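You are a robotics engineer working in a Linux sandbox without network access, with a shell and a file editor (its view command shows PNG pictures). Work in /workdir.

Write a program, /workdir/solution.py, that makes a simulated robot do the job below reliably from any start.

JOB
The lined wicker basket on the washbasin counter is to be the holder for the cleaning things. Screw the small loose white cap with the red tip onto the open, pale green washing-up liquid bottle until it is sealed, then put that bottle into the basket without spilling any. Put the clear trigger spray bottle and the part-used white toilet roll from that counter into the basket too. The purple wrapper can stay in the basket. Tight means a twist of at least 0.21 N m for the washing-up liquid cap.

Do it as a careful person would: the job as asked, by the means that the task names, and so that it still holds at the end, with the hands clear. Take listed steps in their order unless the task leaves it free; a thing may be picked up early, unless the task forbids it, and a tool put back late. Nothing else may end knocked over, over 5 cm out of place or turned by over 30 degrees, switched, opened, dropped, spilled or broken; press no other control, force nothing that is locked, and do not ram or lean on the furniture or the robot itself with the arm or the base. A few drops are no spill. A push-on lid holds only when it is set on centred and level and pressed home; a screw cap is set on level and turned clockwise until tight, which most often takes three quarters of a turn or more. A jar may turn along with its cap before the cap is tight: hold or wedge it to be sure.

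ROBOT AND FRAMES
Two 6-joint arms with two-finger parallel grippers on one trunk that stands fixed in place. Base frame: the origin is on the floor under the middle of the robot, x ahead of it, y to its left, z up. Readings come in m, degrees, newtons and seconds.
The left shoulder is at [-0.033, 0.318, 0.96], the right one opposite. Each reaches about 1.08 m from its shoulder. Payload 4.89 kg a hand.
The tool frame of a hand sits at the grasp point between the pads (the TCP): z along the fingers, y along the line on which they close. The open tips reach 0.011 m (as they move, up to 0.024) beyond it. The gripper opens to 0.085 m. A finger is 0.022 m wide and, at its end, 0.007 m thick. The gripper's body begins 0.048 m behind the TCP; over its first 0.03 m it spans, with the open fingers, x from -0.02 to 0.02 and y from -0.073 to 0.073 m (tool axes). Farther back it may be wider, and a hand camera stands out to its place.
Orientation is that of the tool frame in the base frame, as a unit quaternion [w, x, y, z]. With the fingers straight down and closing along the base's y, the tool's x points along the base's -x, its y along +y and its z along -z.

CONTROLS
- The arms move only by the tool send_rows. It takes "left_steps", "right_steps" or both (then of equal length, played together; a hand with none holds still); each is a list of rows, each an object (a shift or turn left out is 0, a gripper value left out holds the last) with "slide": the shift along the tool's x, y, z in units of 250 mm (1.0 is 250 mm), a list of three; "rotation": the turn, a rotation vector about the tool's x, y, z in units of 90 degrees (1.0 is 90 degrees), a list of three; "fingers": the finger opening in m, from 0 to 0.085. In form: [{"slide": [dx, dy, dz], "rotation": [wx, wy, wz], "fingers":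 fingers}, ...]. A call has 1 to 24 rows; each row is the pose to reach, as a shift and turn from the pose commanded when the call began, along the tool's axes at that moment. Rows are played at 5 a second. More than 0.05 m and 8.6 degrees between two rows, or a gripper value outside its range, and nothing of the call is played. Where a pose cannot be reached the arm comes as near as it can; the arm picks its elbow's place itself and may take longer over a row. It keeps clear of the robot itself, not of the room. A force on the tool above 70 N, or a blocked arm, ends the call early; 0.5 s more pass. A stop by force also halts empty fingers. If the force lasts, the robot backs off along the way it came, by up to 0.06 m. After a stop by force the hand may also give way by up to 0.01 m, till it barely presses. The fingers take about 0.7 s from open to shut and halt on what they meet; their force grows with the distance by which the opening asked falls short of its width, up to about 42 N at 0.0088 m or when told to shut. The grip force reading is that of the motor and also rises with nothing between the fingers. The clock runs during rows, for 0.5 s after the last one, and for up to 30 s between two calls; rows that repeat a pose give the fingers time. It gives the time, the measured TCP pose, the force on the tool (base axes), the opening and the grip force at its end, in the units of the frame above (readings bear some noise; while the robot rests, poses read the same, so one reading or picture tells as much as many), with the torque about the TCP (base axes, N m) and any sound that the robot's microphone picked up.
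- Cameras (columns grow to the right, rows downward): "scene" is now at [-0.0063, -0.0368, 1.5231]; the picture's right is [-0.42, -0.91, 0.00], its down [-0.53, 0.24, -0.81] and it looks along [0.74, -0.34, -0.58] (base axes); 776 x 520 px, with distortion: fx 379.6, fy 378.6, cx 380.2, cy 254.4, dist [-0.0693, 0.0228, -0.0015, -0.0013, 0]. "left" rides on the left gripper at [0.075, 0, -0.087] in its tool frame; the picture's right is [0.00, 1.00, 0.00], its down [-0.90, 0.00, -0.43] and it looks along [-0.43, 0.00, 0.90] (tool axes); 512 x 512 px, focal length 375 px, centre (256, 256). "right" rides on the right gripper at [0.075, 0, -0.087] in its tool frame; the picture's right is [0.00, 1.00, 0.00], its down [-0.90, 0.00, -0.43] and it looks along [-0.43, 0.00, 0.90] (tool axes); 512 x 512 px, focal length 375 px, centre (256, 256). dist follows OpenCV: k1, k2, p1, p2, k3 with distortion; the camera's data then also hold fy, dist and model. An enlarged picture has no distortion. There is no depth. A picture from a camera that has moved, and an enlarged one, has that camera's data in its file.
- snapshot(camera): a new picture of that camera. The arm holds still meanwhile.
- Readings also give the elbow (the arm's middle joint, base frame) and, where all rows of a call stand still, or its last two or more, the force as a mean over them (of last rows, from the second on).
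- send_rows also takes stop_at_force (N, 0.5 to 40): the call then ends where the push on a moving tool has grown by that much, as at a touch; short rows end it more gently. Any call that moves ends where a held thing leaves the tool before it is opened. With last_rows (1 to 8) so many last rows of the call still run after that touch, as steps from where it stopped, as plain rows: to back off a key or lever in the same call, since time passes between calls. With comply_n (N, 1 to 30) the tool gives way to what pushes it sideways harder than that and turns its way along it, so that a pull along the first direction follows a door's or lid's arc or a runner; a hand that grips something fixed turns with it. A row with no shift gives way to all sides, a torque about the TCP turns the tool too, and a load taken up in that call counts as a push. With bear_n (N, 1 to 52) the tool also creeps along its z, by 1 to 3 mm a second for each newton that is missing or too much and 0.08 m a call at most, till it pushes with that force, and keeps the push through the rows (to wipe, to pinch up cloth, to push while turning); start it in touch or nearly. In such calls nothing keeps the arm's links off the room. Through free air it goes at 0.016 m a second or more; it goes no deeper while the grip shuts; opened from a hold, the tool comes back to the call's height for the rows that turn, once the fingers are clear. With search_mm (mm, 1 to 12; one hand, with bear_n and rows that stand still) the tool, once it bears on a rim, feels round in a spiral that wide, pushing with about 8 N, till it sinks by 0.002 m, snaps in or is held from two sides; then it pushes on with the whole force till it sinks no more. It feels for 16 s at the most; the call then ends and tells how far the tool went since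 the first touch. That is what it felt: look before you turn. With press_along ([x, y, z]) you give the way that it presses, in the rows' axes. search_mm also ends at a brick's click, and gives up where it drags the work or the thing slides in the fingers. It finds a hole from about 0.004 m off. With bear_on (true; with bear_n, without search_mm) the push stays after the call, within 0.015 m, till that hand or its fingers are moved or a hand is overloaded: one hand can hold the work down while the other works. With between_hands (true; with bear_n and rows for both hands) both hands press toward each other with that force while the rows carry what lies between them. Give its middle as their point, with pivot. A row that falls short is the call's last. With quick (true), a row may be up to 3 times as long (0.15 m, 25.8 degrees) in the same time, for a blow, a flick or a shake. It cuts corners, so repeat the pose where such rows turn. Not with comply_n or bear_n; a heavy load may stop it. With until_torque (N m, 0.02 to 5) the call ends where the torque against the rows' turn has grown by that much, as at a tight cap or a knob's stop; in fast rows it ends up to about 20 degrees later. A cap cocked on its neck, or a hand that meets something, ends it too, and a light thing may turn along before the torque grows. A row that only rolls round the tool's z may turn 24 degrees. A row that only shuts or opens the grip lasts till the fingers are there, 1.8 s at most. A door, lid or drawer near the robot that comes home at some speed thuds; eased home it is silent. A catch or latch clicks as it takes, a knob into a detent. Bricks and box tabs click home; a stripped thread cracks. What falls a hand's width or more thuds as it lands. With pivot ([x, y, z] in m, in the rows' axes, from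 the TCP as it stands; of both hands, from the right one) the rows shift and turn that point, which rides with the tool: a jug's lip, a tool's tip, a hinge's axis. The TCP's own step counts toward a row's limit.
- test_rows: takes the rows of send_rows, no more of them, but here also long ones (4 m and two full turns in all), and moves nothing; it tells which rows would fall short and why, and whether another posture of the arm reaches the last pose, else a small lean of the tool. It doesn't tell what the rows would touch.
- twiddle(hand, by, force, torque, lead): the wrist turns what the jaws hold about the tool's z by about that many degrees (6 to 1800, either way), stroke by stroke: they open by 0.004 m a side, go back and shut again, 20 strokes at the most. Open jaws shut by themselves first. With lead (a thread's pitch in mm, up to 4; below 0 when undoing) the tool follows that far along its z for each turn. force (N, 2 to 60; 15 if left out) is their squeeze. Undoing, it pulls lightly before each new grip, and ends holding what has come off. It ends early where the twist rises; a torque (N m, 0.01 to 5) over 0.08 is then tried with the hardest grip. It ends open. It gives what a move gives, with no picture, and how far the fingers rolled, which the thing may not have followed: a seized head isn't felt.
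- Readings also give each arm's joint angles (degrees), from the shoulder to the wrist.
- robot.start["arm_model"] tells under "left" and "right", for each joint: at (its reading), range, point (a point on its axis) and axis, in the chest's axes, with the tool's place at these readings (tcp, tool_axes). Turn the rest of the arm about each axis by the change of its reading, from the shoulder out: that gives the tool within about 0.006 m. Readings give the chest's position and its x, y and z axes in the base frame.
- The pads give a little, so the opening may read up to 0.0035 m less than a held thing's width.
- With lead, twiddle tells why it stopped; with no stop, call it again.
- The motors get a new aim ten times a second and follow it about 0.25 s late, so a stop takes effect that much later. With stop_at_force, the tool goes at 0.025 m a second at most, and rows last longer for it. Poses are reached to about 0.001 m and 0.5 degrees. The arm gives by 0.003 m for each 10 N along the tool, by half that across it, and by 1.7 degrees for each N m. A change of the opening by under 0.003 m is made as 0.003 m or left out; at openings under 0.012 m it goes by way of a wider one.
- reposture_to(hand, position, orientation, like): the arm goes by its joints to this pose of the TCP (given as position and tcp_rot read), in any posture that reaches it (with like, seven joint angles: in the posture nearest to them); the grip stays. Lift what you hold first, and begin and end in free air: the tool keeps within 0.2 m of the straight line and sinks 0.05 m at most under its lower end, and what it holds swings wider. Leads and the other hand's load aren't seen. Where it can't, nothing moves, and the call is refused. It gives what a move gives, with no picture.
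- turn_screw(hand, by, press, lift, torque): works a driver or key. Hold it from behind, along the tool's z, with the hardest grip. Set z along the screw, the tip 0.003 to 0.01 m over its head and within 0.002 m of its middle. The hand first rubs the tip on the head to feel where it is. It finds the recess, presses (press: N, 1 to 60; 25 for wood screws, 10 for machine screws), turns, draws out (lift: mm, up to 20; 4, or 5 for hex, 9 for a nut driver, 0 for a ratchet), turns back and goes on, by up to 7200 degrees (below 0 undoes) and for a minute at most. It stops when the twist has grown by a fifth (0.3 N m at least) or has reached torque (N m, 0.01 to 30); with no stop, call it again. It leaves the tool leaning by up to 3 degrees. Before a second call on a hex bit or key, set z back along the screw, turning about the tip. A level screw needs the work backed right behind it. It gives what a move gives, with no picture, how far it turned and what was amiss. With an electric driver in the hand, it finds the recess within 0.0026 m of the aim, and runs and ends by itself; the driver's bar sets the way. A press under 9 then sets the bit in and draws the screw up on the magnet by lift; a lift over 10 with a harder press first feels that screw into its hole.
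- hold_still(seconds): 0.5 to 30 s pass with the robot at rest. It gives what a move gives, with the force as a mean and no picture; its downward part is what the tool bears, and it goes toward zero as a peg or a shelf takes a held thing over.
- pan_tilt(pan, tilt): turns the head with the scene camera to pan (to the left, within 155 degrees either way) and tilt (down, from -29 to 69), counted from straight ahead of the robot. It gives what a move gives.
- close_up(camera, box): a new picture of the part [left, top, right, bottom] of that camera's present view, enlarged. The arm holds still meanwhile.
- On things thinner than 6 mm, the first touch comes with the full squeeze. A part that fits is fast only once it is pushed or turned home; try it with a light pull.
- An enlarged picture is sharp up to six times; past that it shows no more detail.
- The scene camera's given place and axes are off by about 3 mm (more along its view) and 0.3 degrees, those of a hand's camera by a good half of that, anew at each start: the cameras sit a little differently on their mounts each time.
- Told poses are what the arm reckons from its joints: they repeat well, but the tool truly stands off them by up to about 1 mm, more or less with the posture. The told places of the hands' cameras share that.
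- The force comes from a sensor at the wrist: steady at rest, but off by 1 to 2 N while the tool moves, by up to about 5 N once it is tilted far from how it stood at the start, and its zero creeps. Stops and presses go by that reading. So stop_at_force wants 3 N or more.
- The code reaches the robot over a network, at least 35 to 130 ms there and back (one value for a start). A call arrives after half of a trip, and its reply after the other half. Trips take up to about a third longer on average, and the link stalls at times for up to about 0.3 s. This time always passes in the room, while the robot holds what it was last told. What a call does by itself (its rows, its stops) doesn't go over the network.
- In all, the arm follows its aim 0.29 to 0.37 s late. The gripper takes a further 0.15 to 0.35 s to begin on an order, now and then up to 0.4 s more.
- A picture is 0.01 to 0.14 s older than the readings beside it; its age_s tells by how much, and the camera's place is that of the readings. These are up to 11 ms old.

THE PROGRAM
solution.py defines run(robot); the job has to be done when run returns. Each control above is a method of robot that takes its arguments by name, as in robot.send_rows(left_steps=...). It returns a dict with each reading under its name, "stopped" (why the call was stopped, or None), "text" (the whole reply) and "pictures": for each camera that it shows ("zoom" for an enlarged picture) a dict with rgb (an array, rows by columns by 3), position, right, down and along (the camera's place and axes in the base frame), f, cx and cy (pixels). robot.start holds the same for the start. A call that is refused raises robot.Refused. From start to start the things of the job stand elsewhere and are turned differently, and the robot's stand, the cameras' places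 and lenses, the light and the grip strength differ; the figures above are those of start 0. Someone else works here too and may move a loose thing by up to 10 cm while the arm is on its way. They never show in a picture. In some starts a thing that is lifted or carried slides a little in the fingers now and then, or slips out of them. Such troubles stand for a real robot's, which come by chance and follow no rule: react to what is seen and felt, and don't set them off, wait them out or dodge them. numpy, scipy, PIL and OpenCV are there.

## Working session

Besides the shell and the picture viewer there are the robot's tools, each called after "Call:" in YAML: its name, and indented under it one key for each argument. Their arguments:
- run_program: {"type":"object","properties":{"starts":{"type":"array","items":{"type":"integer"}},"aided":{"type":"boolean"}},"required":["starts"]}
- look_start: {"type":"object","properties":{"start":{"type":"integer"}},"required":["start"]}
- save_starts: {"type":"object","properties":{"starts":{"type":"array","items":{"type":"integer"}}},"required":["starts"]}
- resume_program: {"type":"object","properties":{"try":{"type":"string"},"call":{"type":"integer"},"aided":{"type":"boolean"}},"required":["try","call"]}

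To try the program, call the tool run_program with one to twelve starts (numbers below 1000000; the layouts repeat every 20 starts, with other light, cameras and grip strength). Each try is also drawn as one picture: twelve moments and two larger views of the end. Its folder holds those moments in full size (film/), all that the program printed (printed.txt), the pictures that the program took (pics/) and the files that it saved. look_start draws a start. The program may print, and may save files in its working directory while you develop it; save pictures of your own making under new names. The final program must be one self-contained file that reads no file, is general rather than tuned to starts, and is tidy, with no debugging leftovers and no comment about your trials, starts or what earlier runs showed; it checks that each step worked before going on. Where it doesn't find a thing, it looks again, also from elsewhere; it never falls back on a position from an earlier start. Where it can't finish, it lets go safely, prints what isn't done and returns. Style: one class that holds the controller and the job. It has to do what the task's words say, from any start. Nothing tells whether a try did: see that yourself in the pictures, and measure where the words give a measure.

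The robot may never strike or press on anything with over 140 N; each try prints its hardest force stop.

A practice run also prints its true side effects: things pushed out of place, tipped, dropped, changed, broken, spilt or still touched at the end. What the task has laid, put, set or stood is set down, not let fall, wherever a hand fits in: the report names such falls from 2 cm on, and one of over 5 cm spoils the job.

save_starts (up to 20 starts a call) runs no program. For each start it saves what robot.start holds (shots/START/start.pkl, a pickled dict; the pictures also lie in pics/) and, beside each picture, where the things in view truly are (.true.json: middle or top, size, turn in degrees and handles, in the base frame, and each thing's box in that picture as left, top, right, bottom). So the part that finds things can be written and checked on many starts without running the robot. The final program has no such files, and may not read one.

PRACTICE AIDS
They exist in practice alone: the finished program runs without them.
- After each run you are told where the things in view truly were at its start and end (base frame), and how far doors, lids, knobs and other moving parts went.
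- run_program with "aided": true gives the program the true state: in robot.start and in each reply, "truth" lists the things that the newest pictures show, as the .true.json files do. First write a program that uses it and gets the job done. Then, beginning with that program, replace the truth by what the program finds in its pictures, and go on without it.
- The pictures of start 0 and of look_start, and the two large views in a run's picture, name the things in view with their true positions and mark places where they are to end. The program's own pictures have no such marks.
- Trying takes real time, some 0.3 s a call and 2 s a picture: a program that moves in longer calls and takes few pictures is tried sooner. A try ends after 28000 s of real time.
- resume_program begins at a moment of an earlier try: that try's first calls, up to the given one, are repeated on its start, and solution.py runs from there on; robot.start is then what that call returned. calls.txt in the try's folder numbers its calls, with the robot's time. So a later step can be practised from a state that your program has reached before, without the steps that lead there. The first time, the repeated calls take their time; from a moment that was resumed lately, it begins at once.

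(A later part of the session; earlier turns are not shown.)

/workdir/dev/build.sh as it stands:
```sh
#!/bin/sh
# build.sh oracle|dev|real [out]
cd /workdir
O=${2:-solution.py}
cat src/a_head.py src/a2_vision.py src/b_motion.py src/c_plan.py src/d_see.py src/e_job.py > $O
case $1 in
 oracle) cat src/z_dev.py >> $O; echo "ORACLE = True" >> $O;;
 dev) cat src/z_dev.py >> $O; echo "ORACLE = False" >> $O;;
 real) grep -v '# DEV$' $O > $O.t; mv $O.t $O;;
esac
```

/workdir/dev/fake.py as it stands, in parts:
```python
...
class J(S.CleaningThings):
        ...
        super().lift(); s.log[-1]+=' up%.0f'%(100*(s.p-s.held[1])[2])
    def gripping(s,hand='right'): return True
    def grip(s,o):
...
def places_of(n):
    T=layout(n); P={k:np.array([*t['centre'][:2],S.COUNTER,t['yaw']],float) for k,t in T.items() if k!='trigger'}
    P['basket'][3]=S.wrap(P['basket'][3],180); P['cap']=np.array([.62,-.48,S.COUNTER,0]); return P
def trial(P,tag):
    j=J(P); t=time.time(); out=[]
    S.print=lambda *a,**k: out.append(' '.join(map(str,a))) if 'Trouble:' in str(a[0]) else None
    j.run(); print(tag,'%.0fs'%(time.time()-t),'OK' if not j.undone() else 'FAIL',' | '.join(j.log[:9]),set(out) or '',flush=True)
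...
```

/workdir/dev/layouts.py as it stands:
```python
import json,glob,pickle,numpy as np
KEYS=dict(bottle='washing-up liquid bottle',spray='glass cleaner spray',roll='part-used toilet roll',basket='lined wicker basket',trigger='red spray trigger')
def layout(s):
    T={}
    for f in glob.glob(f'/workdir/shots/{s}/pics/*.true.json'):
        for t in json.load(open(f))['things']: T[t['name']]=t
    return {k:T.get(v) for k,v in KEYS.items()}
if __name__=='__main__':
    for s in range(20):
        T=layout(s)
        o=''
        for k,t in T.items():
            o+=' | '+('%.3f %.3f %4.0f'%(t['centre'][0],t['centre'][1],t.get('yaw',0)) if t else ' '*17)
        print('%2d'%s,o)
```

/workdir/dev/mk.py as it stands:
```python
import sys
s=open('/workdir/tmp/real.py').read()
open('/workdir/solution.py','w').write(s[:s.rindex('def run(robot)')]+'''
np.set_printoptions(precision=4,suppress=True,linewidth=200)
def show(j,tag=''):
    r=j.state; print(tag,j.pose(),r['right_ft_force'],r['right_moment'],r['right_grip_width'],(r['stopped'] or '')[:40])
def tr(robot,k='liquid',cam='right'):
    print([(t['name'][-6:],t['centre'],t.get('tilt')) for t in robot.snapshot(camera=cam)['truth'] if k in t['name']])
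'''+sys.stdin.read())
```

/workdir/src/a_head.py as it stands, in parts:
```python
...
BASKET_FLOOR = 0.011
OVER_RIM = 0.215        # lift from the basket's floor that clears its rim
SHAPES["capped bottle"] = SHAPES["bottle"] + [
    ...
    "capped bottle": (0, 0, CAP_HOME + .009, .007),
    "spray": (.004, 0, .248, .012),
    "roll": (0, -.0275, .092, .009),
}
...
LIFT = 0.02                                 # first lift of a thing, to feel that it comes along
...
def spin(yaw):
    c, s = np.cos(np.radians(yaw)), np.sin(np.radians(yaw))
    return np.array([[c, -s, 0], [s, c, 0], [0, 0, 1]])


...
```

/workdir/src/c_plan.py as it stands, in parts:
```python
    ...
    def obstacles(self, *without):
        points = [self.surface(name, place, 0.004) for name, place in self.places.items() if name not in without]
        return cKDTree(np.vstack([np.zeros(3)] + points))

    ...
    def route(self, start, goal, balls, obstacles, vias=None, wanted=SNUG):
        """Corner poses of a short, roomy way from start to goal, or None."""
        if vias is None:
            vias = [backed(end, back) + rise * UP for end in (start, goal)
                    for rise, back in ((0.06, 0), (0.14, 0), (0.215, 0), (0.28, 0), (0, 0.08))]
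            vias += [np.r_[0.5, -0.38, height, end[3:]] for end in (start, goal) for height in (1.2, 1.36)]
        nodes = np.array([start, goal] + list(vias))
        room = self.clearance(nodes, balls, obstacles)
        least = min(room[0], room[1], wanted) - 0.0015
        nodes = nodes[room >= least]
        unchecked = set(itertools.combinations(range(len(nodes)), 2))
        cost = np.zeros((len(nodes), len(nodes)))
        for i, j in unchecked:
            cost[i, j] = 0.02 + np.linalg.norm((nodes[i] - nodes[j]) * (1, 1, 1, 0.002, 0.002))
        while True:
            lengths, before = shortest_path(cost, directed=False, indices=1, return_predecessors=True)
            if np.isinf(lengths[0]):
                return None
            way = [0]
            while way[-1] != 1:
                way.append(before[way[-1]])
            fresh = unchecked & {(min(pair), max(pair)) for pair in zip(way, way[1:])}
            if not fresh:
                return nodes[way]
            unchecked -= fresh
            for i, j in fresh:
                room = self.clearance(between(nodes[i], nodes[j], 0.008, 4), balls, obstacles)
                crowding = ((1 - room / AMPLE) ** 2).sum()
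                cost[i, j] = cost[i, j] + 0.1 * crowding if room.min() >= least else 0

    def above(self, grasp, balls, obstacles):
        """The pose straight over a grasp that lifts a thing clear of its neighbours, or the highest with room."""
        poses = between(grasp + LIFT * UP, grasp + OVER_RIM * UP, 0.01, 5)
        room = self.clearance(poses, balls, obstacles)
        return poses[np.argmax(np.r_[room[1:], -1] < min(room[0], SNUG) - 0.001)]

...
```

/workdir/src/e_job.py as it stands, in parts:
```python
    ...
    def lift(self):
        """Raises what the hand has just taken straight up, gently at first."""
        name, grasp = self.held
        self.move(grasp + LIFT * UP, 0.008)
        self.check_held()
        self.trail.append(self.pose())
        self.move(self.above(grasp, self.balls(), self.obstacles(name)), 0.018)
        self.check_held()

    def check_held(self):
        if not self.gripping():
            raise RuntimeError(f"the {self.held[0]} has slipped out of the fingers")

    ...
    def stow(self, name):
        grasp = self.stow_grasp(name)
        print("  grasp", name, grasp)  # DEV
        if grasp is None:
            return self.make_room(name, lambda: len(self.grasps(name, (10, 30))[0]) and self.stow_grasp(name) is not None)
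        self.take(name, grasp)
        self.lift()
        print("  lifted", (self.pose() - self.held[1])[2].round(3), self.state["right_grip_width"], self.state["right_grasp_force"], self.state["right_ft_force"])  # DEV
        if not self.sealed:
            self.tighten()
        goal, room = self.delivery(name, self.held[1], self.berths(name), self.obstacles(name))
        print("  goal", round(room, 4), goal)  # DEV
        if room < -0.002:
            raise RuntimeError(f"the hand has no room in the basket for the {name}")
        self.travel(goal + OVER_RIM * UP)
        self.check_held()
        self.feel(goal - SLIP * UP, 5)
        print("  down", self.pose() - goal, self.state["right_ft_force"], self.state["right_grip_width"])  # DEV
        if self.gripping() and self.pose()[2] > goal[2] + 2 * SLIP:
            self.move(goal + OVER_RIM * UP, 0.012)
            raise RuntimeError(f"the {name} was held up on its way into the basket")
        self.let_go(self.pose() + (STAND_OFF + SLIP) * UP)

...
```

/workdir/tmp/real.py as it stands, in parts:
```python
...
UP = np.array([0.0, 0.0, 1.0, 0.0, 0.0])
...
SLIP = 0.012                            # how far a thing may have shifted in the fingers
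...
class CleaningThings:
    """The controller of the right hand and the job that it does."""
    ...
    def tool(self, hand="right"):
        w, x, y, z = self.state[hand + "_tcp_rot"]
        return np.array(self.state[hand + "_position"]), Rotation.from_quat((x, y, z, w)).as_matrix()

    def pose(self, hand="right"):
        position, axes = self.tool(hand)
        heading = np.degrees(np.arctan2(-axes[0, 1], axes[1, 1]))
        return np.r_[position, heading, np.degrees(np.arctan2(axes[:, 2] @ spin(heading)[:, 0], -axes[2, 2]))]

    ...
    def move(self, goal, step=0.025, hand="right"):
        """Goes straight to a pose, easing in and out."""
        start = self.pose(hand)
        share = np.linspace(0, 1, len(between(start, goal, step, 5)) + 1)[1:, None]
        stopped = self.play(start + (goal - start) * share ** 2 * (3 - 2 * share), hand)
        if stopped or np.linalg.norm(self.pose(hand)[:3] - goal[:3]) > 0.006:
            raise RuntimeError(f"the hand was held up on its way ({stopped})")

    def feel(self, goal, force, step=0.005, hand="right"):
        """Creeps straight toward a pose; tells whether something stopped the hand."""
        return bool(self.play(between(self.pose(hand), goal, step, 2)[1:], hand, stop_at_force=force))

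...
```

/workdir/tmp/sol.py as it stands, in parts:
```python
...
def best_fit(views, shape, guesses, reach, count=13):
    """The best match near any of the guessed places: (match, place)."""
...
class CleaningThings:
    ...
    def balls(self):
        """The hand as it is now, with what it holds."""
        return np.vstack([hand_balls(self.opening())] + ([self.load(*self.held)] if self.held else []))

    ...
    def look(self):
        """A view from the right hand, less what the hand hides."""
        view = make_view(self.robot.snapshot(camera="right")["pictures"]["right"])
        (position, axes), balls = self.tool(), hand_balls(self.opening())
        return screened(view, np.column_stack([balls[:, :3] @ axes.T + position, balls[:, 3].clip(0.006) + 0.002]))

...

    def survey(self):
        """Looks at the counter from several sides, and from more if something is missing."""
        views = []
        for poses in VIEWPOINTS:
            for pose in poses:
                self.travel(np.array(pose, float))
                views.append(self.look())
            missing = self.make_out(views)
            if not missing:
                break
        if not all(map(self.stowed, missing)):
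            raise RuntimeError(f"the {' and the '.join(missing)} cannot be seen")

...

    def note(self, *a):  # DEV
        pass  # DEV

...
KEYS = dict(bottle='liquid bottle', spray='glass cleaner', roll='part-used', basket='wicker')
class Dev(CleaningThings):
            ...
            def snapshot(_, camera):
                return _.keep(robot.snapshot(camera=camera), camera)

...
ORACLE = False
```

```bash
cd /workdir && awk '$2>336 && $2<372' runs/037_start4631/calls.txt; dev/build.sh real tmp/real.py; python dev/mk.py <<'EOF'
def run(robot):
    j=CleaningThings(robot); j.openings['right']=0
    def T(tag):
        r=robot.snapshot(camera='right'); p,A=j.tool()
        for t in r['truth']:
            if any(k in t['name'] for k in ('glass','purple','wicker','liquid bottle')):
                print(tag,t['name'][-8:],t['centre'],'tilt',t.get('tilt'),'yaw',t.get('yaw'),t.get('foot_top_z'),'tool',(1000*(np.array(t['centre'])-p)@A).round(1) if 'glass' in t['name'] else '')
        show(j,tag)
    T('took')
    g=j.pose(); j.move(g+.02*UP,.008); T('l1'); j.move(g+.206*UP,.018); T('l2')
    j.move(np.array([.5,-.38,1.36,1.25,30.]),.018); T('via')
    goal=np.array([0.7653,-0.2358,1.1176,1.2545,30.0425])
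    j.move(goal+.215*UP,.018); T('over')
    print(j.feel(goal+.1*UP,5)); T('half')
    print(j.feel(goal-SLIP*UP,5)); T('down')
EOF
```

```text
178 337.8 s send_rows
179 339.8 s send_rows
180 341.3 s send_rows
181 344.6 s send_rows
182 350.0 s send_rows
183 354.3 s send_rows
184 359.9 s send_rows
185 363.8 s send_rows
186 367.9 s send_rows
187 370.0 s send_rows
188 371.8 s send_rows
```

Call:
resume_program:
  try: "037_start4631"
  call: 179
  aided: true

```text
start 4631: the program ran to its end; ended at 364 s after 13 calls; force stops 0; side effects: spray is still touched; picture: runs/038_start4631/film.png
truly, at the start (base frame, m): washing-up liquid bottle middle [0.839, -0.349, 0.944], turned -89.0 degrees; lined wicker basket middle [0.729, -0.202, 0.948], turned -179.0 degrees; glass cleaner spray middle [0.818, -0.473, 0.978], turned -163.0 degrees; part-used toilet roll middle [0.697, -0.465, 0.896], turned 68.0 degrees; dark teal towel middle [0.494, 0.342, 1.288], its own corners [[0.611, 0.316, 0.894], [0.387, 0.372, 0.885], [0.362, 0.341, 1.284], [0.593, 0.292, 1.274]], 7% lying open; heater cord middle [0.304, -0.848, 1.34]
truly, at the end (base frame, m): washing-up liquid bottle middle [0.774, -0.159, 0.956], turned -14.0 degrees; lined wicker basket middle [0.729, -0.202, 0.948], turned -179.0 degrees; glass cleaner spray middle [0.774, -0.236, 0.991], turned -179.0 degrees; part-used toilet roll middle [0.697, -0.465, 0.896], turned 68.0 degrees; washing-up liquid cap middle [0.775, -0.157, 1.059], turned 68.0 degrees; purple toilet roll pack middle [0.737, -0.211, 0.875]; dark teal towel middle [0.494, 0.342, 1.288], its own corners [[0.611, 0.316, 0.894], [0.387, 0.372, 0.885], [0.362, 0.341, 1.284], [0.593, 0.292, 1.274]],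 7% lying open
truly, parts that move: red spray trigger turns from 0 (shut) to 22 (open) degrees: -0 at the start, -0 to -0 on the way, -0 at the end; blue tap lever turns from 0 (shut) to 90 (open) degrees: 0 at the start, 0 to 0 on the way, 0 at the end; hot tap knob turns from 0 (shut) to 90 (open) degrees: 0 at the start, 0 to 0 on the way, 0 at the end
.4 116. ]
took oll pack [0.733, -0.209, 0.893] tilt None yaw None None tool 
took [ 0.809  -0.4763  1.1065 17.7545 30.0425] [-0.3, 0.8, -0.6] [-0.05, -0.09, -0.03] 0.026 
l1 d bottle [0.774, -0.159, 0.956] tilt 2 yaw -14.0 [0.859, 1.052] tool 
l1 r basket [0.729, -0.202, 0.948] tilt 0 yaw -179.0 [0.848, 1.048] tool 
l1 er spray [0.818, -0.473, 0.983] tilt 0 yaw -162.0 [0.852, 1.114] tool [ 63.3   0.8 128. ]
l1 oll pack [0.733, -0.209, 0.893] tilt None yaw None None tool 
l1 [ 0.8094 -0.4766  1.1255 17.7545 30.0425] [0.0, 0.9, -3.1] [-0.07, -0.04, -0.08] 0.026 
l2 d bottle [0.774, -0.159, 0.956] tilt 2 yaw -14.0 [0.859, 1.052] tool 
l2 r basket [0.729, -0.202, 0.948] tilt 0 yaw -179.0 [0.848, 1.048] tool 
l2 er spray [0.818, -0.473, 1.17] tilt 0 yaw -162.0 [1.039, 1.301] tool [ 63.4   0.3 127.8]
l2 [ 0.8094 -0.4761  1.3124 17.7545 30.0425] [0.2, 0.7, -3.2] [-0.04, -0.03, -0.05] 0.026 
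via d bottle [0.774, -0.159, 0.956] tilt 2 yaw -14.0 [0.859, 1.052] tool 
via r basket [0.729, -0.202, 0.948] tilt 0 yaw -179.0 [0.848, 1.048] tool 
via er spray [0.509, -0.379, 1.214] tilt 0 yaw -179.0 [1.083, 1.345] tool [ 65.3   0.7 132.9]
via [ 0.5    -0.38    1.3618  1.1953 29.6566] [0.5, 0.7, -3.2] [-0.03, 0.02, -0.04] 0.026 
over d bottle [0.774, -0.159, 0.956] tilt 2 yaw -14.0 [0.859, 1.052] tool 
over r basket [0.729, -0.202, 0.948] tilt 0 yaw -179.0 [0.848, 1.048] tool 
over er spray [0.775, -0.235, 1.185] tilt 0 yaw -179.0 [1.054, 1.315] tool [ 65.9   0.1 132.2]
over oll pack [0.733, -0.209, 0.893] tilt None yaw None None tool 
over [ 0.7656 -0.235   1.3324  1.2762 30.1273] [0.0, 0.5, -3.3] [-0.04, -0.06, -0.03] 0.026 
False
half d bottle [0.774, -0.159, 0.956] tilt 2 yaw -14.0 [0.859, 1.052] tool 
half r basket [0.729, -0.202, 0.948] tilt 0 yaw -179.0 [0.848, 1.048] tool 
half er spray [0.774, -0.236, 1.064] tilt 0 yaw -179.0 [0.933, 1.194] tool [ 69.7   0.6 137.4]
half oll pack [0.733, -0.209, 0.892] tilt None yaw None None tool 
half [ 0.7653 -0.2365  1.2178  1.2762 30.1273] [-0.1, 0.7, -3.3] [-0.05, -0.07, -0.02] 0.026 
True
down d bottle [0.774, -0.159, 0.956] tilt 1 yaw -14.0 [0.859, 1.052] tool 
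down r basket [0.729, -0.202, 0.948] tilt 0 yaw -179.0 [0.848, 1.048] tool 
down er spray [0.775, -0.236, 0.991] tilt 0 yaw -179.0 [0.86, 1.121] tool [ 69.   -0.2 137.6]
down oll pack [0.737, -0.211, 0.875] tilt None yaw None None tool 
down [ 0.7656 -0.2357  1.1446  1.2762 30.1273] [0.1, 0.8, -2.4] [-0.06, -0.06, -0.05] 0.026 stopped in row 18 (right hand): the forc
```

```bash
cd /workdir && for d in runs/03[2-7]_*; do [ -f $d/full.txt ] && echo $(basename $d) $(grep -h "^  down" $d/full.txt | sed 's/\[/ /g' | awk '{printf "%.0f ", $4*1000}') "|" $(grep -h "^   tap" $d/full.txt | head -1 | sed 's/[][]/ /g' | awk '{print $4}') "|" $(grep -c "left the tool" $d/full.txt); done
```

```text
032_start204 1 4 0 | -0.2 | 0
032_start307 0 1 0 | -0.1 | 0
032_start321 | 0.5 | 0
032_start324 | -0.4 | 2
032_start328 0 1 0 | 0.2 | 0
032_start329 1 1 -0 | 0.4 | 0
032_start332 0 1 0 | -0.3 | 0
032_start333 1 1 -0 | -0.1 | 0
032_start334 1 7 -0 | 0.1 | 0
032_start335 -0 1 -0 | -0. | 0
032_start336 | 0.1 | 0
032_start338 -2 1 0 | 0.3 | 19
035_start204 2 13 1 | -0.3 | 0
035_start321 2 1 2 | -3.7 | 0
035_start324 0 5 4 | -3.8 | 0
035_start336 2 5 1 | -0.3 | 0
035_start338 4 6 6 | -0.7 | 0
035_start340 1 1 0 | -0.5 | 0
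035_start342 2 1 1 | -0.6 | 0
035_start343 1 7 1 | -0.4 | 2
035_start345 1 1 1 | -0.5 | 0
035_start346 0 1 0 | -0.4 | 0
035_start351 2 1 1 | -0.7 | 0
035_start357 0 1 0 | -0.6 | 0
036_start204 1 1 1 | -0.4 | 0
036_start307 1 1 7 | -0.7 | 0
036_start342 1 2 1 | -0.5 | 0
036_start343 1 7 8 | -0.4 | 0
036_start361 0 1 1 | -0.5 | 0
036_start362 -0 1 1 | -0.8 | 0
036_start366 0 1 1 | -0.6 | 0
036_start369 21 1 1 | -0.6 | 2
037_start4400 0 13 1 | -0.9 | 0
037_start4421 1 1 1 | -0.7 | 0
037_start4442 1 1 1 | -0.8 | 0
037_start4463 0 1 1 | -7.1 | 2
037_start4484 1 4 1 | -4.2 | 0
037_start4505 -3 4 2 | -0.4 | 0
037_start4526 1 1 10 | -0.2 | 0
037_start4547 -2 1 0 | -0.5 | 0
037_start4568 -0 0 1 | -1. | 0
037_start4589 1 6 0 | -0.9 | 2
037_start4610 1 5 5 | -0.7 | 0
037_start4631 1 27 | -3.9 | 2
```

```bash
cd /workdir && awk '/grasp bottle/{p=1} p{print} /^  down/{if(p&&!q){q=1;n=0}} q{n++; if(n>5) exit}' runs/036_start369/full.txt | cut -c1-190; echo; awk '/grasp spray/{p=1} p{print} /^  down/{if(p) exit}' runs/037_start4400/full.txt | cut -c1-190
```

```text
  grasp bottle [  0.8187  -0.3562   1.0527 -40.      20.    ]
     . send_rows 346.9 [ 0.68   -0.4998  1.2098 54.7758 30.2176] [-0.7, 0.0, 2.4] [-0.19, 0.05, -0.05] 0.0396 0.0 
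     . send_rows 351.9 [  0.8047  -0.3444   1.1583 -39.8285  19.8326] [0.1, 0.3, -0.1] [-0.05, 0.03, -0.02] 0.0396 0.0 
     . send_rows 353.5 [  0.806   -0.3456   1.1002 -39.8285  19.8326] [0.5, 0.3, -0.3] [-0.05, 0.07, -0.02] 0.0396 0.0 
   confirm:bottle bottle m0.43 [ 0.824 -0.361] err -0.8 1.0 y-4
     . send_rows 355.0 [  0.8066  -0.346    1.0945 -40.1091  20.0334] [0.7, 0.5, 0.1] [-0.06, 0.12, -0.03] 0.0396 0.1 
     . send_rows 357.6 [  0.8195  -0.3575   1.053  -40.1091  20.0334] [0.2, 0.2, 0.3] [-0.01, 0.06, -0.01] 0.0396 0.1 
     . send_rows 359.4 [  0.8196  -0.3576   1.053  -40.1091  20.0334] [0.0, 0.0, 0.3] [0.0, 0.06, -0.01] 0.0248 33.2 
  took bottle 359.4 0.0248 33.2 [0.0, 0.0, 0.3]
     . send_rows 360.9 [  0.8198  -0.3575   1.0738 -40.0783  20.195 ] [-0.3, 0.5, 0.4] [-0.07, -0.06, -0.04] 0.0188 33.7 
     . send_rows 364.2 [  0.8195  -0.3578   1.2673 -40.0833  20.101 ] [-0.1, 1.1, -2.3] [-0.14, 0.0, -0.05] 0.0188 33.4 
  lifted 0.214 0.0188 33.4 [-0.1, 1.1, -2.3]
     . send_rows 369.9 [ 0.5508 -0.3768  1.3465 89.4416 20.0296] [-0.2, 0.4, -0.9] [-0.13, 0.0, -0.02] 0.0188 33.5 
     . send_rows 372.3 [  0.5     -0.3806   1.3607 113.9184  20.1972] [-0.5, 0.9, -1.9] [-0.14, -0.06, -0.01] 0.0188 33.9 
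     . send_rows 374.5 [  0.5925  -0.364    1.3553 113.4404  19.6356] [-0.2, 0.2, -2.2] [-0.05, -0.03, -0.02] 0.0188 33.7 
     . send_rows 379.8 [  0.5921  -0.3641   1.3555 113.4404  19.6356] [-0.5, 0.6, -2.0] [-0.1, -0.07, -0.01] 0.0188 33.9 
     . send_rows 384.6 [  0.5921  -0.3641   1.3554 113.4404  19.6356] [-0.2, 0.6, -1.9] [-0.11, -0.02, 0.0] 0.0188 34.4 
     . hold_still 385.7 [  0.5921  -0.3641   1.3554 113.4404  19.6356] [-0.7, 0.7, -1.9] [-0.12, -0.1, -0.03] 0.0188 33.7 
     . hold_still 386.8 [  0.5921  -0.3641   1.3554 113.4404  19.6356] [-0.4, 0.5, -2.1] [-0.08, -0.05, -0.01] 0.0188 33.7 
     . hold_still 387.9 [  0.5921  -0.3641   1.3554 113.4404  19.6356] [-0.3, 0.3, -1.8] [-0.07, -0.04, -0.01] 0.0188 33.9 
  zero [-0.0175 -0.4597] [-0.3, 0.3, -1.8] [0.8, 3.8, 1.9] [  0.5921  -0.3641   1.3554 113.4404  19.6356] [  0.587   -0.3569   1.225  -45.0028  90.031 ]
     . send_rows 390.0 [  0.5918  -0.3643   1.3549 113.4566  19.5738] [-0.6, 0.0, -1.4] [-0.26, 0.1, 0.0] 0.0185 33.5 
  left 0.0439 14.5 [ 0.0149 -0.006 ] [-0.6, 0.0, -1.4] [1.2, 4.6, 1.8]
     . send_rows 391.2 [  0.5923  -0.3652   1.3551 111.1501  20.3422] [-1.1, 0.6, -1.4] [-0.3, 0.15, 0.1] 0.0185 34.1 
   twist [0.113 0.088] 111.2 [-1.1, 0.6, -1.4] 0.0436
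     . send_rows 392.4 [  0.5915  -0.364    1.3548 107.8384  20.1072] [-1.7, -0.5, -0.5] [-0.26, 0.22, 0.17] 0.0185 34.4 
   twist [0.18 0.17] 107.8 [-1.7, -0.5, -0.5] 0.0436
     . send_rows 393.7 [  0.5915  -0.3647   1.3549 104.4153  20.0997] [-2.1, 0.5, -0.6] [-0.16, 0.26, 0.2] 0.0188 34.1 
   twist [0.208 0.237] 104.4 [-2.1, 0.5, -0.6] 0.0436
     . send_rows 394.9 [  0.592   -0.3651   1.3551 101.6651  20.3262] [-1.7, 1.6, -1.7] [-0.16, 0.16, 0.25] 0.0188 33.4 
   twist [0.262 0.245] 101.7 [-1.7, 1.6, -1.7] 0.0436
     . send_rows 396.1 [ 0.5908 -0.3648  1.3549 98.523  20.001 ] [-0.7, 0.7, -1.0] [-0.16, 0.29, 0.3] 0.0188 34.3 
   twist [0.315 0.276] 98.5 [-0.7, 0.7, -1.0] 0.0436
     . send_rows 397.3 [ 0.5914 -0.3646  1.3551 95.8523 19.821 ] [-1.9, 0.1, -1.6] [-0.11, 0.18, 0.31] 0.0188 34.3 
   twist [0.319 0.338] 95.9 [-1.9, 0.1, -1.6] 0.0436
     . send_rows 398.9 [ 0.5914 -0.3647  1.3551 95.4219 19.8026] [-0.1, 1.5, 0.1] [-0.22, 0.0, -0.01] 0.0343 0.1 
     . send_rows 400.7 [  0.5924  -0.3643   1.3547 113.618   19.9698] [0.2, 0.5, 0.7] [-0.1, 0.0, 0.0] 0.0343 0.1 
     . send_rows 402.3 [  0.5923  -0.3643   1.3548 113.6455  20.0026] [0.1, 0.4, 0.4] [-0.08, 0.0, -0.04] 0.0188 34.0 
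  regrip 0.0188 0.0436 [0.1, 0.4, 0.4] [0.4, 3.6, 1.8]
     . send_rows 404.6 [  0.5924  -0.3642   1.3542 113.6346  19.908 ] [0.0, 0.6, 0.2] [-0.1, 0.0, 0.0] 0.0188 33.5 
     . send_rows 406.6 [  0.5924  -0.3641   1.3542 113.6346  19.908 ] [-0.2, 0.8, 0.0] [-0.12, -0.04, -0.01] 0.0188 33.8 
     . send_rows 411.8 [  0.5923  -0.3641   1.3543 113.6346  19.908 ] [-0.3, 1.0, 0.0] [-0.15, -0.05, -0.01] 0.0188 33.5 
  goal 0.0154 [  0.7491  -0.1862   1.064  -21.3591  20.0334]
     . send_rows 417.8 [  0.7411  -0.1962   1.2846 -13.762   20.0645] [0.1, 0.6, 1.0] [-0.07, 0.09, -0.04] 0.0188 33.6 
     . send_rows 420.4 [  0.7489  -0.1863   1.2788 -21.5152  20.0256] [-0.1, 0.3, 0.9] [-0.04, 0.06, -0.02] 0.0188 34.3 
     . send_rows 425.9 [  0.7489  -0.1858   1.1609 -21.5152  20.0256] [0.8, 1.0, 0.4] [-0.13, 0.16, -0.06] 0.0188 33.5 
     . send_rows 430.2 [  0.7497  -0.1861   1.0852 -21.5152  20.0256] [0.4, 1.1, 1.7] [-0.15, 0.08, -0.05] 0.0188 34.0 stopped in row 18 (right hand): the force on the tool changed by as mu
  down [ 0.0006  0.0001  0.0212 -0.1561 -0.0078] [0.4, 1.1, 1.7] 0.0188
     . send_rows 432.7 [  0.7495  -0.1861   1.0842 -21.5152  20.0256] [0.3, 0.8, 0.5] [-0.1, 0.09, -0.03] 0.0383 0.2 
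     . send_rows 435.3 [  0.7494  -0.186    1.1471 -21.5152  20.0256] [0.3, 0.4, 0.0] [-0.07, 0.06, -0.03] 0.0383 0.1 
     . send_rows 437.0 [  0.7493  -0.1861   1.1472 -21.5152  20.0256] [0.3, 0.0, -0.1] [-0.01, 0.07, -0.02] 0.0 25.5 
     . send_rows 438.6 [  0.7493  -0.1861   1.1472 -21.5152  20.0256] [0.2, 0.3, 0.0] [-0.05, 0.05, -0.03] 0.038 0.1 
     . send_rows 442.0 [ 0.5332 -0.2413  1.3276  0.2022 22.5972] [0.5, 0.4, 0.3] [-0.06, 0.11, -0.03] 0.038 0.1 

  grasp spray [ 0.7667 -0.4802  1.1064  6.     30.    ]
     . send_rows 260.1 [ 0.6803 -0.4999  1.2093 55.3198 30.1379] [-0.6, -0.5, -0.3] [0.05, -0.05, -0.03] 0.05 0.0 
     . send_rows 263.1 [ 0.7419 -0.4826  1.1504  5.9817 29.8357] [-0.5, -0.2, 1.0] [-0.02, 0.04, -0.01] 0.05 0.1 
   confirm:spray spray m0.29 [ 0.765 -0.48 ]
     . send_rows 264.6 [ 0.7424 -0.483   1.1445  5.9817 29.8357] [-0.5, 0.1, 0.6] [-0.07, 0.01, -0.03] 0.05 0.1 
     . send_rows 267.1 [ 0.7649 -0.4809  1.1071  5.9765 30.062 ] [-0.7, 0.1, 0.5] [-0.06, -0.03, -0.04] 0.05 0.1 
     . send_rows 269.4 [ 0.7648 -0.4809  1.1071  6.0062 30.0675] [-1.0, 0.2, 0.4] [-0.01, -0.04, -0.02] 0.0259 39.1 
  took spray 269.4 0.0259 39.1 [-1.0, 0.2, 0.4]
     . send_rows 271.0 [ 0.7651 -0.481   1.127   5.9708 30.0324] [-0.5, -0.4, -2.4] [0.0, 0.0, -0.01] 0.0259 38.6 
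     . send_rows 274.2 [ 0.7641 -0.4813  1.3216  5.9806 30.4179] [-0.7, 0.0, -2.4] [-0.04, -0.01, -0.04] 0.0259 39.2 
  lifted 0.215 0.0259 39.2 [-0.7, 0.0, -2.4]
  goal 0.0153 [ 0.7381 -0.2638  1.1181  9.5062 30.0675]
     . send_rows 278.0 [ 0.7375 -0.2638  1.3338  9.4019 30.114 ] [-0.6, -0.6, -2.3] [0.03, -0.01, 0.0] 0.0259 39.2 
     . send_rows 283.6 [ 0.7376 -0.2644  1.2149  9.4019 30.114 ] [-0.4, 0.1, -1.0] [-0.08, 0.11, -0.04] 0.0259 38.7 
     . send_rows 288.1 [ 0.7384 -0.2636  1.1309  9.7134 30.0275] [-0.9, -0.5, -1.9] [0.02, -0.05, 0.01] 0.0259 39.0 stopped in row 19 (right hand): the force on the tool changed by as mu
  down [ 0.0003  0.0002  0.0128  0.2072 -0.04  ] [-0.9, -0.5, -1.9] 0.0259
```

```bash
cd /workdir && cat dev/logs.py; cat > tmp/var.sh <<'EOF'
#!/bin/sh
# var.sh 'python statements' layouts...
cd /workdir
C="$1"; shift
python - "$@" <<PY
import sys; sys.path.insert(0,'/workdir/dev')
import fake as F, numpy as np
S=F.S
$C
for n in map(int,sys.argv[1:]): F.trial(F.places_of(n),n)
PY
EOF
chmod +x tmp/var.sh; dev/build.sh dev tmp/sol.py
C='S.HOLDS["spray"]=(.004,0,.238,.012); S.HOLDS["roll"]=(0,-.0275,.084,.009); S.OVER_RIM=.225'
(tmp/var.sh "$C" 0 1 2 3 4 5 6 7 8 > tmp/a.txt & tmp/var.sh "$C" 9 10 11 12 13 14 15 16 17 18 19 > tmp/b.txt; wait); cat tmp/a.txt tmp/b.txt | sed 's/OK .*capped/OK capped/'
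```

```text
import sys,glob,pickle,numpy as np,cv2,itertools
sys.path.insert(0,'/workdir/dev'); sys.path.insert(0,'/workdir/tmp')
from util import hcat,vcat,save
import sol as S
def entries(run): return pickle.load(open('/workdir/runs/%s/log.pkl'%run,'rb'))
def groups(run):
    L=entries(run); out=[]
    for l in L:
        if out and l['tag'].startswith('survey') and out[-1][0]['tag']==l['tag']: out[-1].append(l)
        else: out.append([l])
    return out
def runs(pat): return [d.split('/')[-1] for d in sorted(glob.glob('/workdir/runs/'+pat))]
def job(l):
    class R: start={'right_grip_width':.085}
    j=S.CleaningThings(R); j.places={k:v.copy() for k,v in l['places'].items()}; j.capped=l['capped']; j.held=l['held']; return j
def view(l):
    j=job(l); j.robot.snapshot=lambda camera:{'pictures':{'right':l['pic']}}; j.robot.close_up=lambda camera,box:{'pictures':{'zoom':l['pic']}}; j.tool=lambda hand='right':l['tool']; j.opening=lambda:l.get('opening',.085 if l['tag'].startswith('survey') else .04); return j.look()
def draw(v,things,scale=2,im=None):
    im=cv2.resize(v['rgb'],None,fx=scale,fy=scale,interpolation=cv2.INTER_CUBIC) if im is None else im
    for shape,place,col in things:
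        pts,_,_=S.contour(v,shape,place); pts=pts+place[:3]; ok=S.shown(v,pts[None])[0]
        for u in S.project(v,pts[ok]): cv2.circle(im,(int(u[0]*scale),int(u[1]*scale)),1,col,-1)
    return im
0 7s OK capped b h20 l20 r22 up23 m105>h-20 r15 | spray h5 l30 r25 up23>h8 r25 | roll h40 l5 r16 up22>h-1 r4 
1 36s OK capped b h-10 l30 r10 up23 m33>h78 r19 | spray h75 l40 r12 up23>h0 r25 | roll h0 l0 r25 up23>h71 r4 
2 15s OK capped b h-30 l30 r17 up23 m34>h80 r24 | spray h14 l40 r25 up23>h11 r25 | roll h0 l5 r25 up22>h8 r5 
3 6s OK capped b h-50 l30 r18 up23 m35>h65 r25 | spray h-8 l40 r25 up23>h3 r25 | roll h0 l5 r25 up22>h-9 r5 
4 6s OK capped b h-60 l30 r25 up23 m60>h95 r25 | spray h14 l20 r25 up20>h0 r25 | roll h0 l5 r25 up22>h-4 r5 
5 6s OK capped b h-40 l30 r18 up23 m45>h80 r25 | spray h14 l30 r25 up23>h0 r25 | roll h30 l5 r18 up22>h-2 r5 
6 17s OK capped b h-30 l30 r17 up23 m13>h45 r21 | spray h14 l30 r25 up23>h-13 r25 | roll h0 l5 r25 up22>h-17 r5 
7 10s OK capped b h0 l30 r15 up23 m-41>h18 r16 | spray h-15 l30 r25 up23>h12 r25 | roll h0 l0 r25 up23>h71 r4 
8 7s OK capped b h-60 l30 r20 up23 m25>h63 r22 | spray h14 l40 r25 up23>h3 r25 | roll h0 l5 r25 up22>h0 r5 
9 10s OK capped b h-60 l40 r18 up23 m58>h93 r6 | spray h14 l30 r25 up23>h0 r25 | roll h0 l5 r25 up22>h-3 r5 
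10 6s OK capped b h-40 l30 r18 up23 m45>h80 r25 | spray h14 l30 r25 up23>h0 r25 | roll h0 l5 r18 up22>h-4 r5 
11 9s OK capped b h-60 l30 r15 up23 m-16>h40 r18 | spray h18 l30 r25 up22>h1 r25 | roll h-30 l5 r15 up22>h-1 r5 
12 6s OK capped b h-40 l30 r18 up23 m45>h80 r25 | spray h14 l30 r25 up23>h0 r25 | roll h0 l0 r23 up23>h71 r4 
13 6s OK capped b h-40 l30 r18 up23 m45>h80 r25 | spray h14 l30 r25 up23>h0 r25 | roll h0 l5 r25 up22>h-4 r5 
14 7s OK capped b h-60 l30 r17 up23 m-20>h35 r17 | spray h-65 l30 r25 up21>h8 r25 | roll h0 l5 r22 up22>h-4 r5 
15 7s OK capped b h-40 l30 r18 up23 m45>h88 r25 | spray h14 l30 r25 up23>h8 r25 | roll h0 l5 r25 up22>h4 r5 
16 7s OK capped b h-40 l30 r18 up23 m45>h90 r25 | spray h14 l30 r25 up23>h10 r25 | roll h0 l5 r25 up22>h7 r5 
17 6s OK capped b h-50 l20 r19 up23 m35>h-9 r25 | spray h14 l50 r25 up23>h99 r25 | roll h0 l0 r25 up23>h-20 r4 
18 7s OK capped b h-40 l30 r18 up23 m45>h80 r25 | spray h14 l30 r25 up23>h0 r25 | roll h0 l0 r25 up23>h71 r4 
19 7s OK capped b h20 l20 r25 up23 m100>h-25 r15 | spray h-8 l30 r25 up23>h0 r25 | roll h0 l5 r25 up22>h-3 r5 
```

```bash
cd /workdir && python - <<'EOF'
def sub(path, old, new):
    s=open(path).read()
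    assert s.count(old)==1,(path,old,s.count(old))
    open(path,'w').write(s.replace(old,new))
sub('src/a_head.py','"spray": (.004, 0, .248, .012),','"spray": (.004, 0, .238, .012),')
sub('src/a_head.py','"roll": (0, -.0275, .092, .009),','"roll": (0, -.0275, .085, .009),')
sub('src/a_head.py','OVER_RIM = 0.215        #','OVER_RIM = 0.225        #')
sub('src/c_plan.py','(0.14, 0), (0.215, 0), (0.28, 0)','(0.14, 0), (OVER_RIM, 0), (0.28, 0)')
sub('src/d_see.py','''    def note(self, *a):  # DEV''','''    def hanging(self):
        """The place of the held thing, if it has not slid in the fingers."""
        (name, grasp), pose = self.held, self.pose()
        place, turn = self.places[name], pose[3] - grasp[3]
        return np.r_[pose[:3] + spin(turn) @ (place[:3] - grasp[:3]), place[3] + turn]

    def sag(self):
        """How much lower than that the held thing is seen."""
        place, shape, views = self.hanging(), self.shape(self.held[0]), [self.look()]
        return place[2] - best_fit(views, shape, [place - (0, 0, drop, 0) for drop in np.arange(-5, 20) / 500], 0, 1)[1][2]

    def note(self, *a):  # DEV''')
sub('src/e_job.py','''        """Raises what the hand has just taken straight up, gently at first."""
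        name, grasp = self.held
        self.move(grasp + LIFT * UP, 0.008)
        self.check_held()
        self.trail.append(self.pose())
        self.move(self.above(grasp, self.balls(), self.obstacles(name)), 0.018)
        self.check_held()
''','''        """Raises what the hand has just taken straight up, gently at first, and sees that it keeps its seat."""
        (name, grasp), seat = self.held, self.sag()
        for goal, step in ((grasp + LIFT * UP, 0.008), (self.above(grasp, self.balls(), self.obstacles(name)), 0.018)):
            self.move(goal, step)
            self.check_held()
            if self.sag() - seat > SLIP:
                raise RuntimeError(f"the {name} has slid down in the fingers")
''')
sub('src/e_job.py','''        name, grasp = self.held
        pose, place = self.pose(), self.places[name]
        place[:2] = pose[:2] + (spin(pose[3] - grasp[3]) @ (place[:3] - grasp[:3]))[:2]
        place[3] += pose[3] - grasp[3]
        self.held = None
''','''        name, pose = self.held[0], self.pose()
        self.places[name][[0, 1, 3]] = self.hanging()[[0, 1, 3]]
        self.held = None
''')
sub('src/e_job.py','self.pose()[2] > goal[2] + 2 * SLIP:','self.pose()[2] > goal[2] + 3.5 * SLIP:')
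sub('src/e_job.py','''        self.check_held()
        self.feel(goal - SLIP * UP, 5)
''','''        self.check_held()
        self.sag()  # DEV
        self.feel(goal - SLIP * UP, 5)
''')
sub('src/z_dev.py','''    def survey(self):''','''    def sag(self):
        self.tag = 'sag:' + self.held[0]
        seen = super().sag()
        T = [t for t in self.log[-1]['truth'] or [] if KEYS.get(self.held[0], 'liquid cap') in t['name'] and 'foot_top_z' in t]
        true = self.hanging()[2] - T[0]['foot_top_z'][0] if T else None
        self.log[-1].update(sag=true, hanging=self.hanging())
        print('   sag', self.held[0], round(seen, 4), true and round(true, 4))
        return true if ORACLE and true is not None else 0 if ORACLE else seen

    def survey(self):''')
sub('dev/fake.py','''    def gripping(s''','''    def sag(s): return 0
    def gripping(s''')
EOF
dev/build.sh oracle; dev/build.sh dev tmp/sol.py; python dev/fake.py 0 1
```

```text
0 7s OK cap h-10 l0 r16 up22 | arc 50..-40 | capped b h20 l20 r22 up23 m105>h-20 r15 | spray h5 l30 r25 up23>h8 r25 | roll h40 l5 r16 up23>h-5 r5 
1 38s OK spray h75 l0 r25>h75 r25 at [ 0.75 -0.39] | bottle h20 l20 r9>h20 r11 at [ 0.825 -0.45 ] | cap h100 l0 r18 up22 | arc 50..-40 | capped b h-10 l30 r10 up23 m33>h78 r19 | spray h75 l40 r12 up23>h0 r25 | roll h0 l5 r25 up23>h-5 r5 
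```

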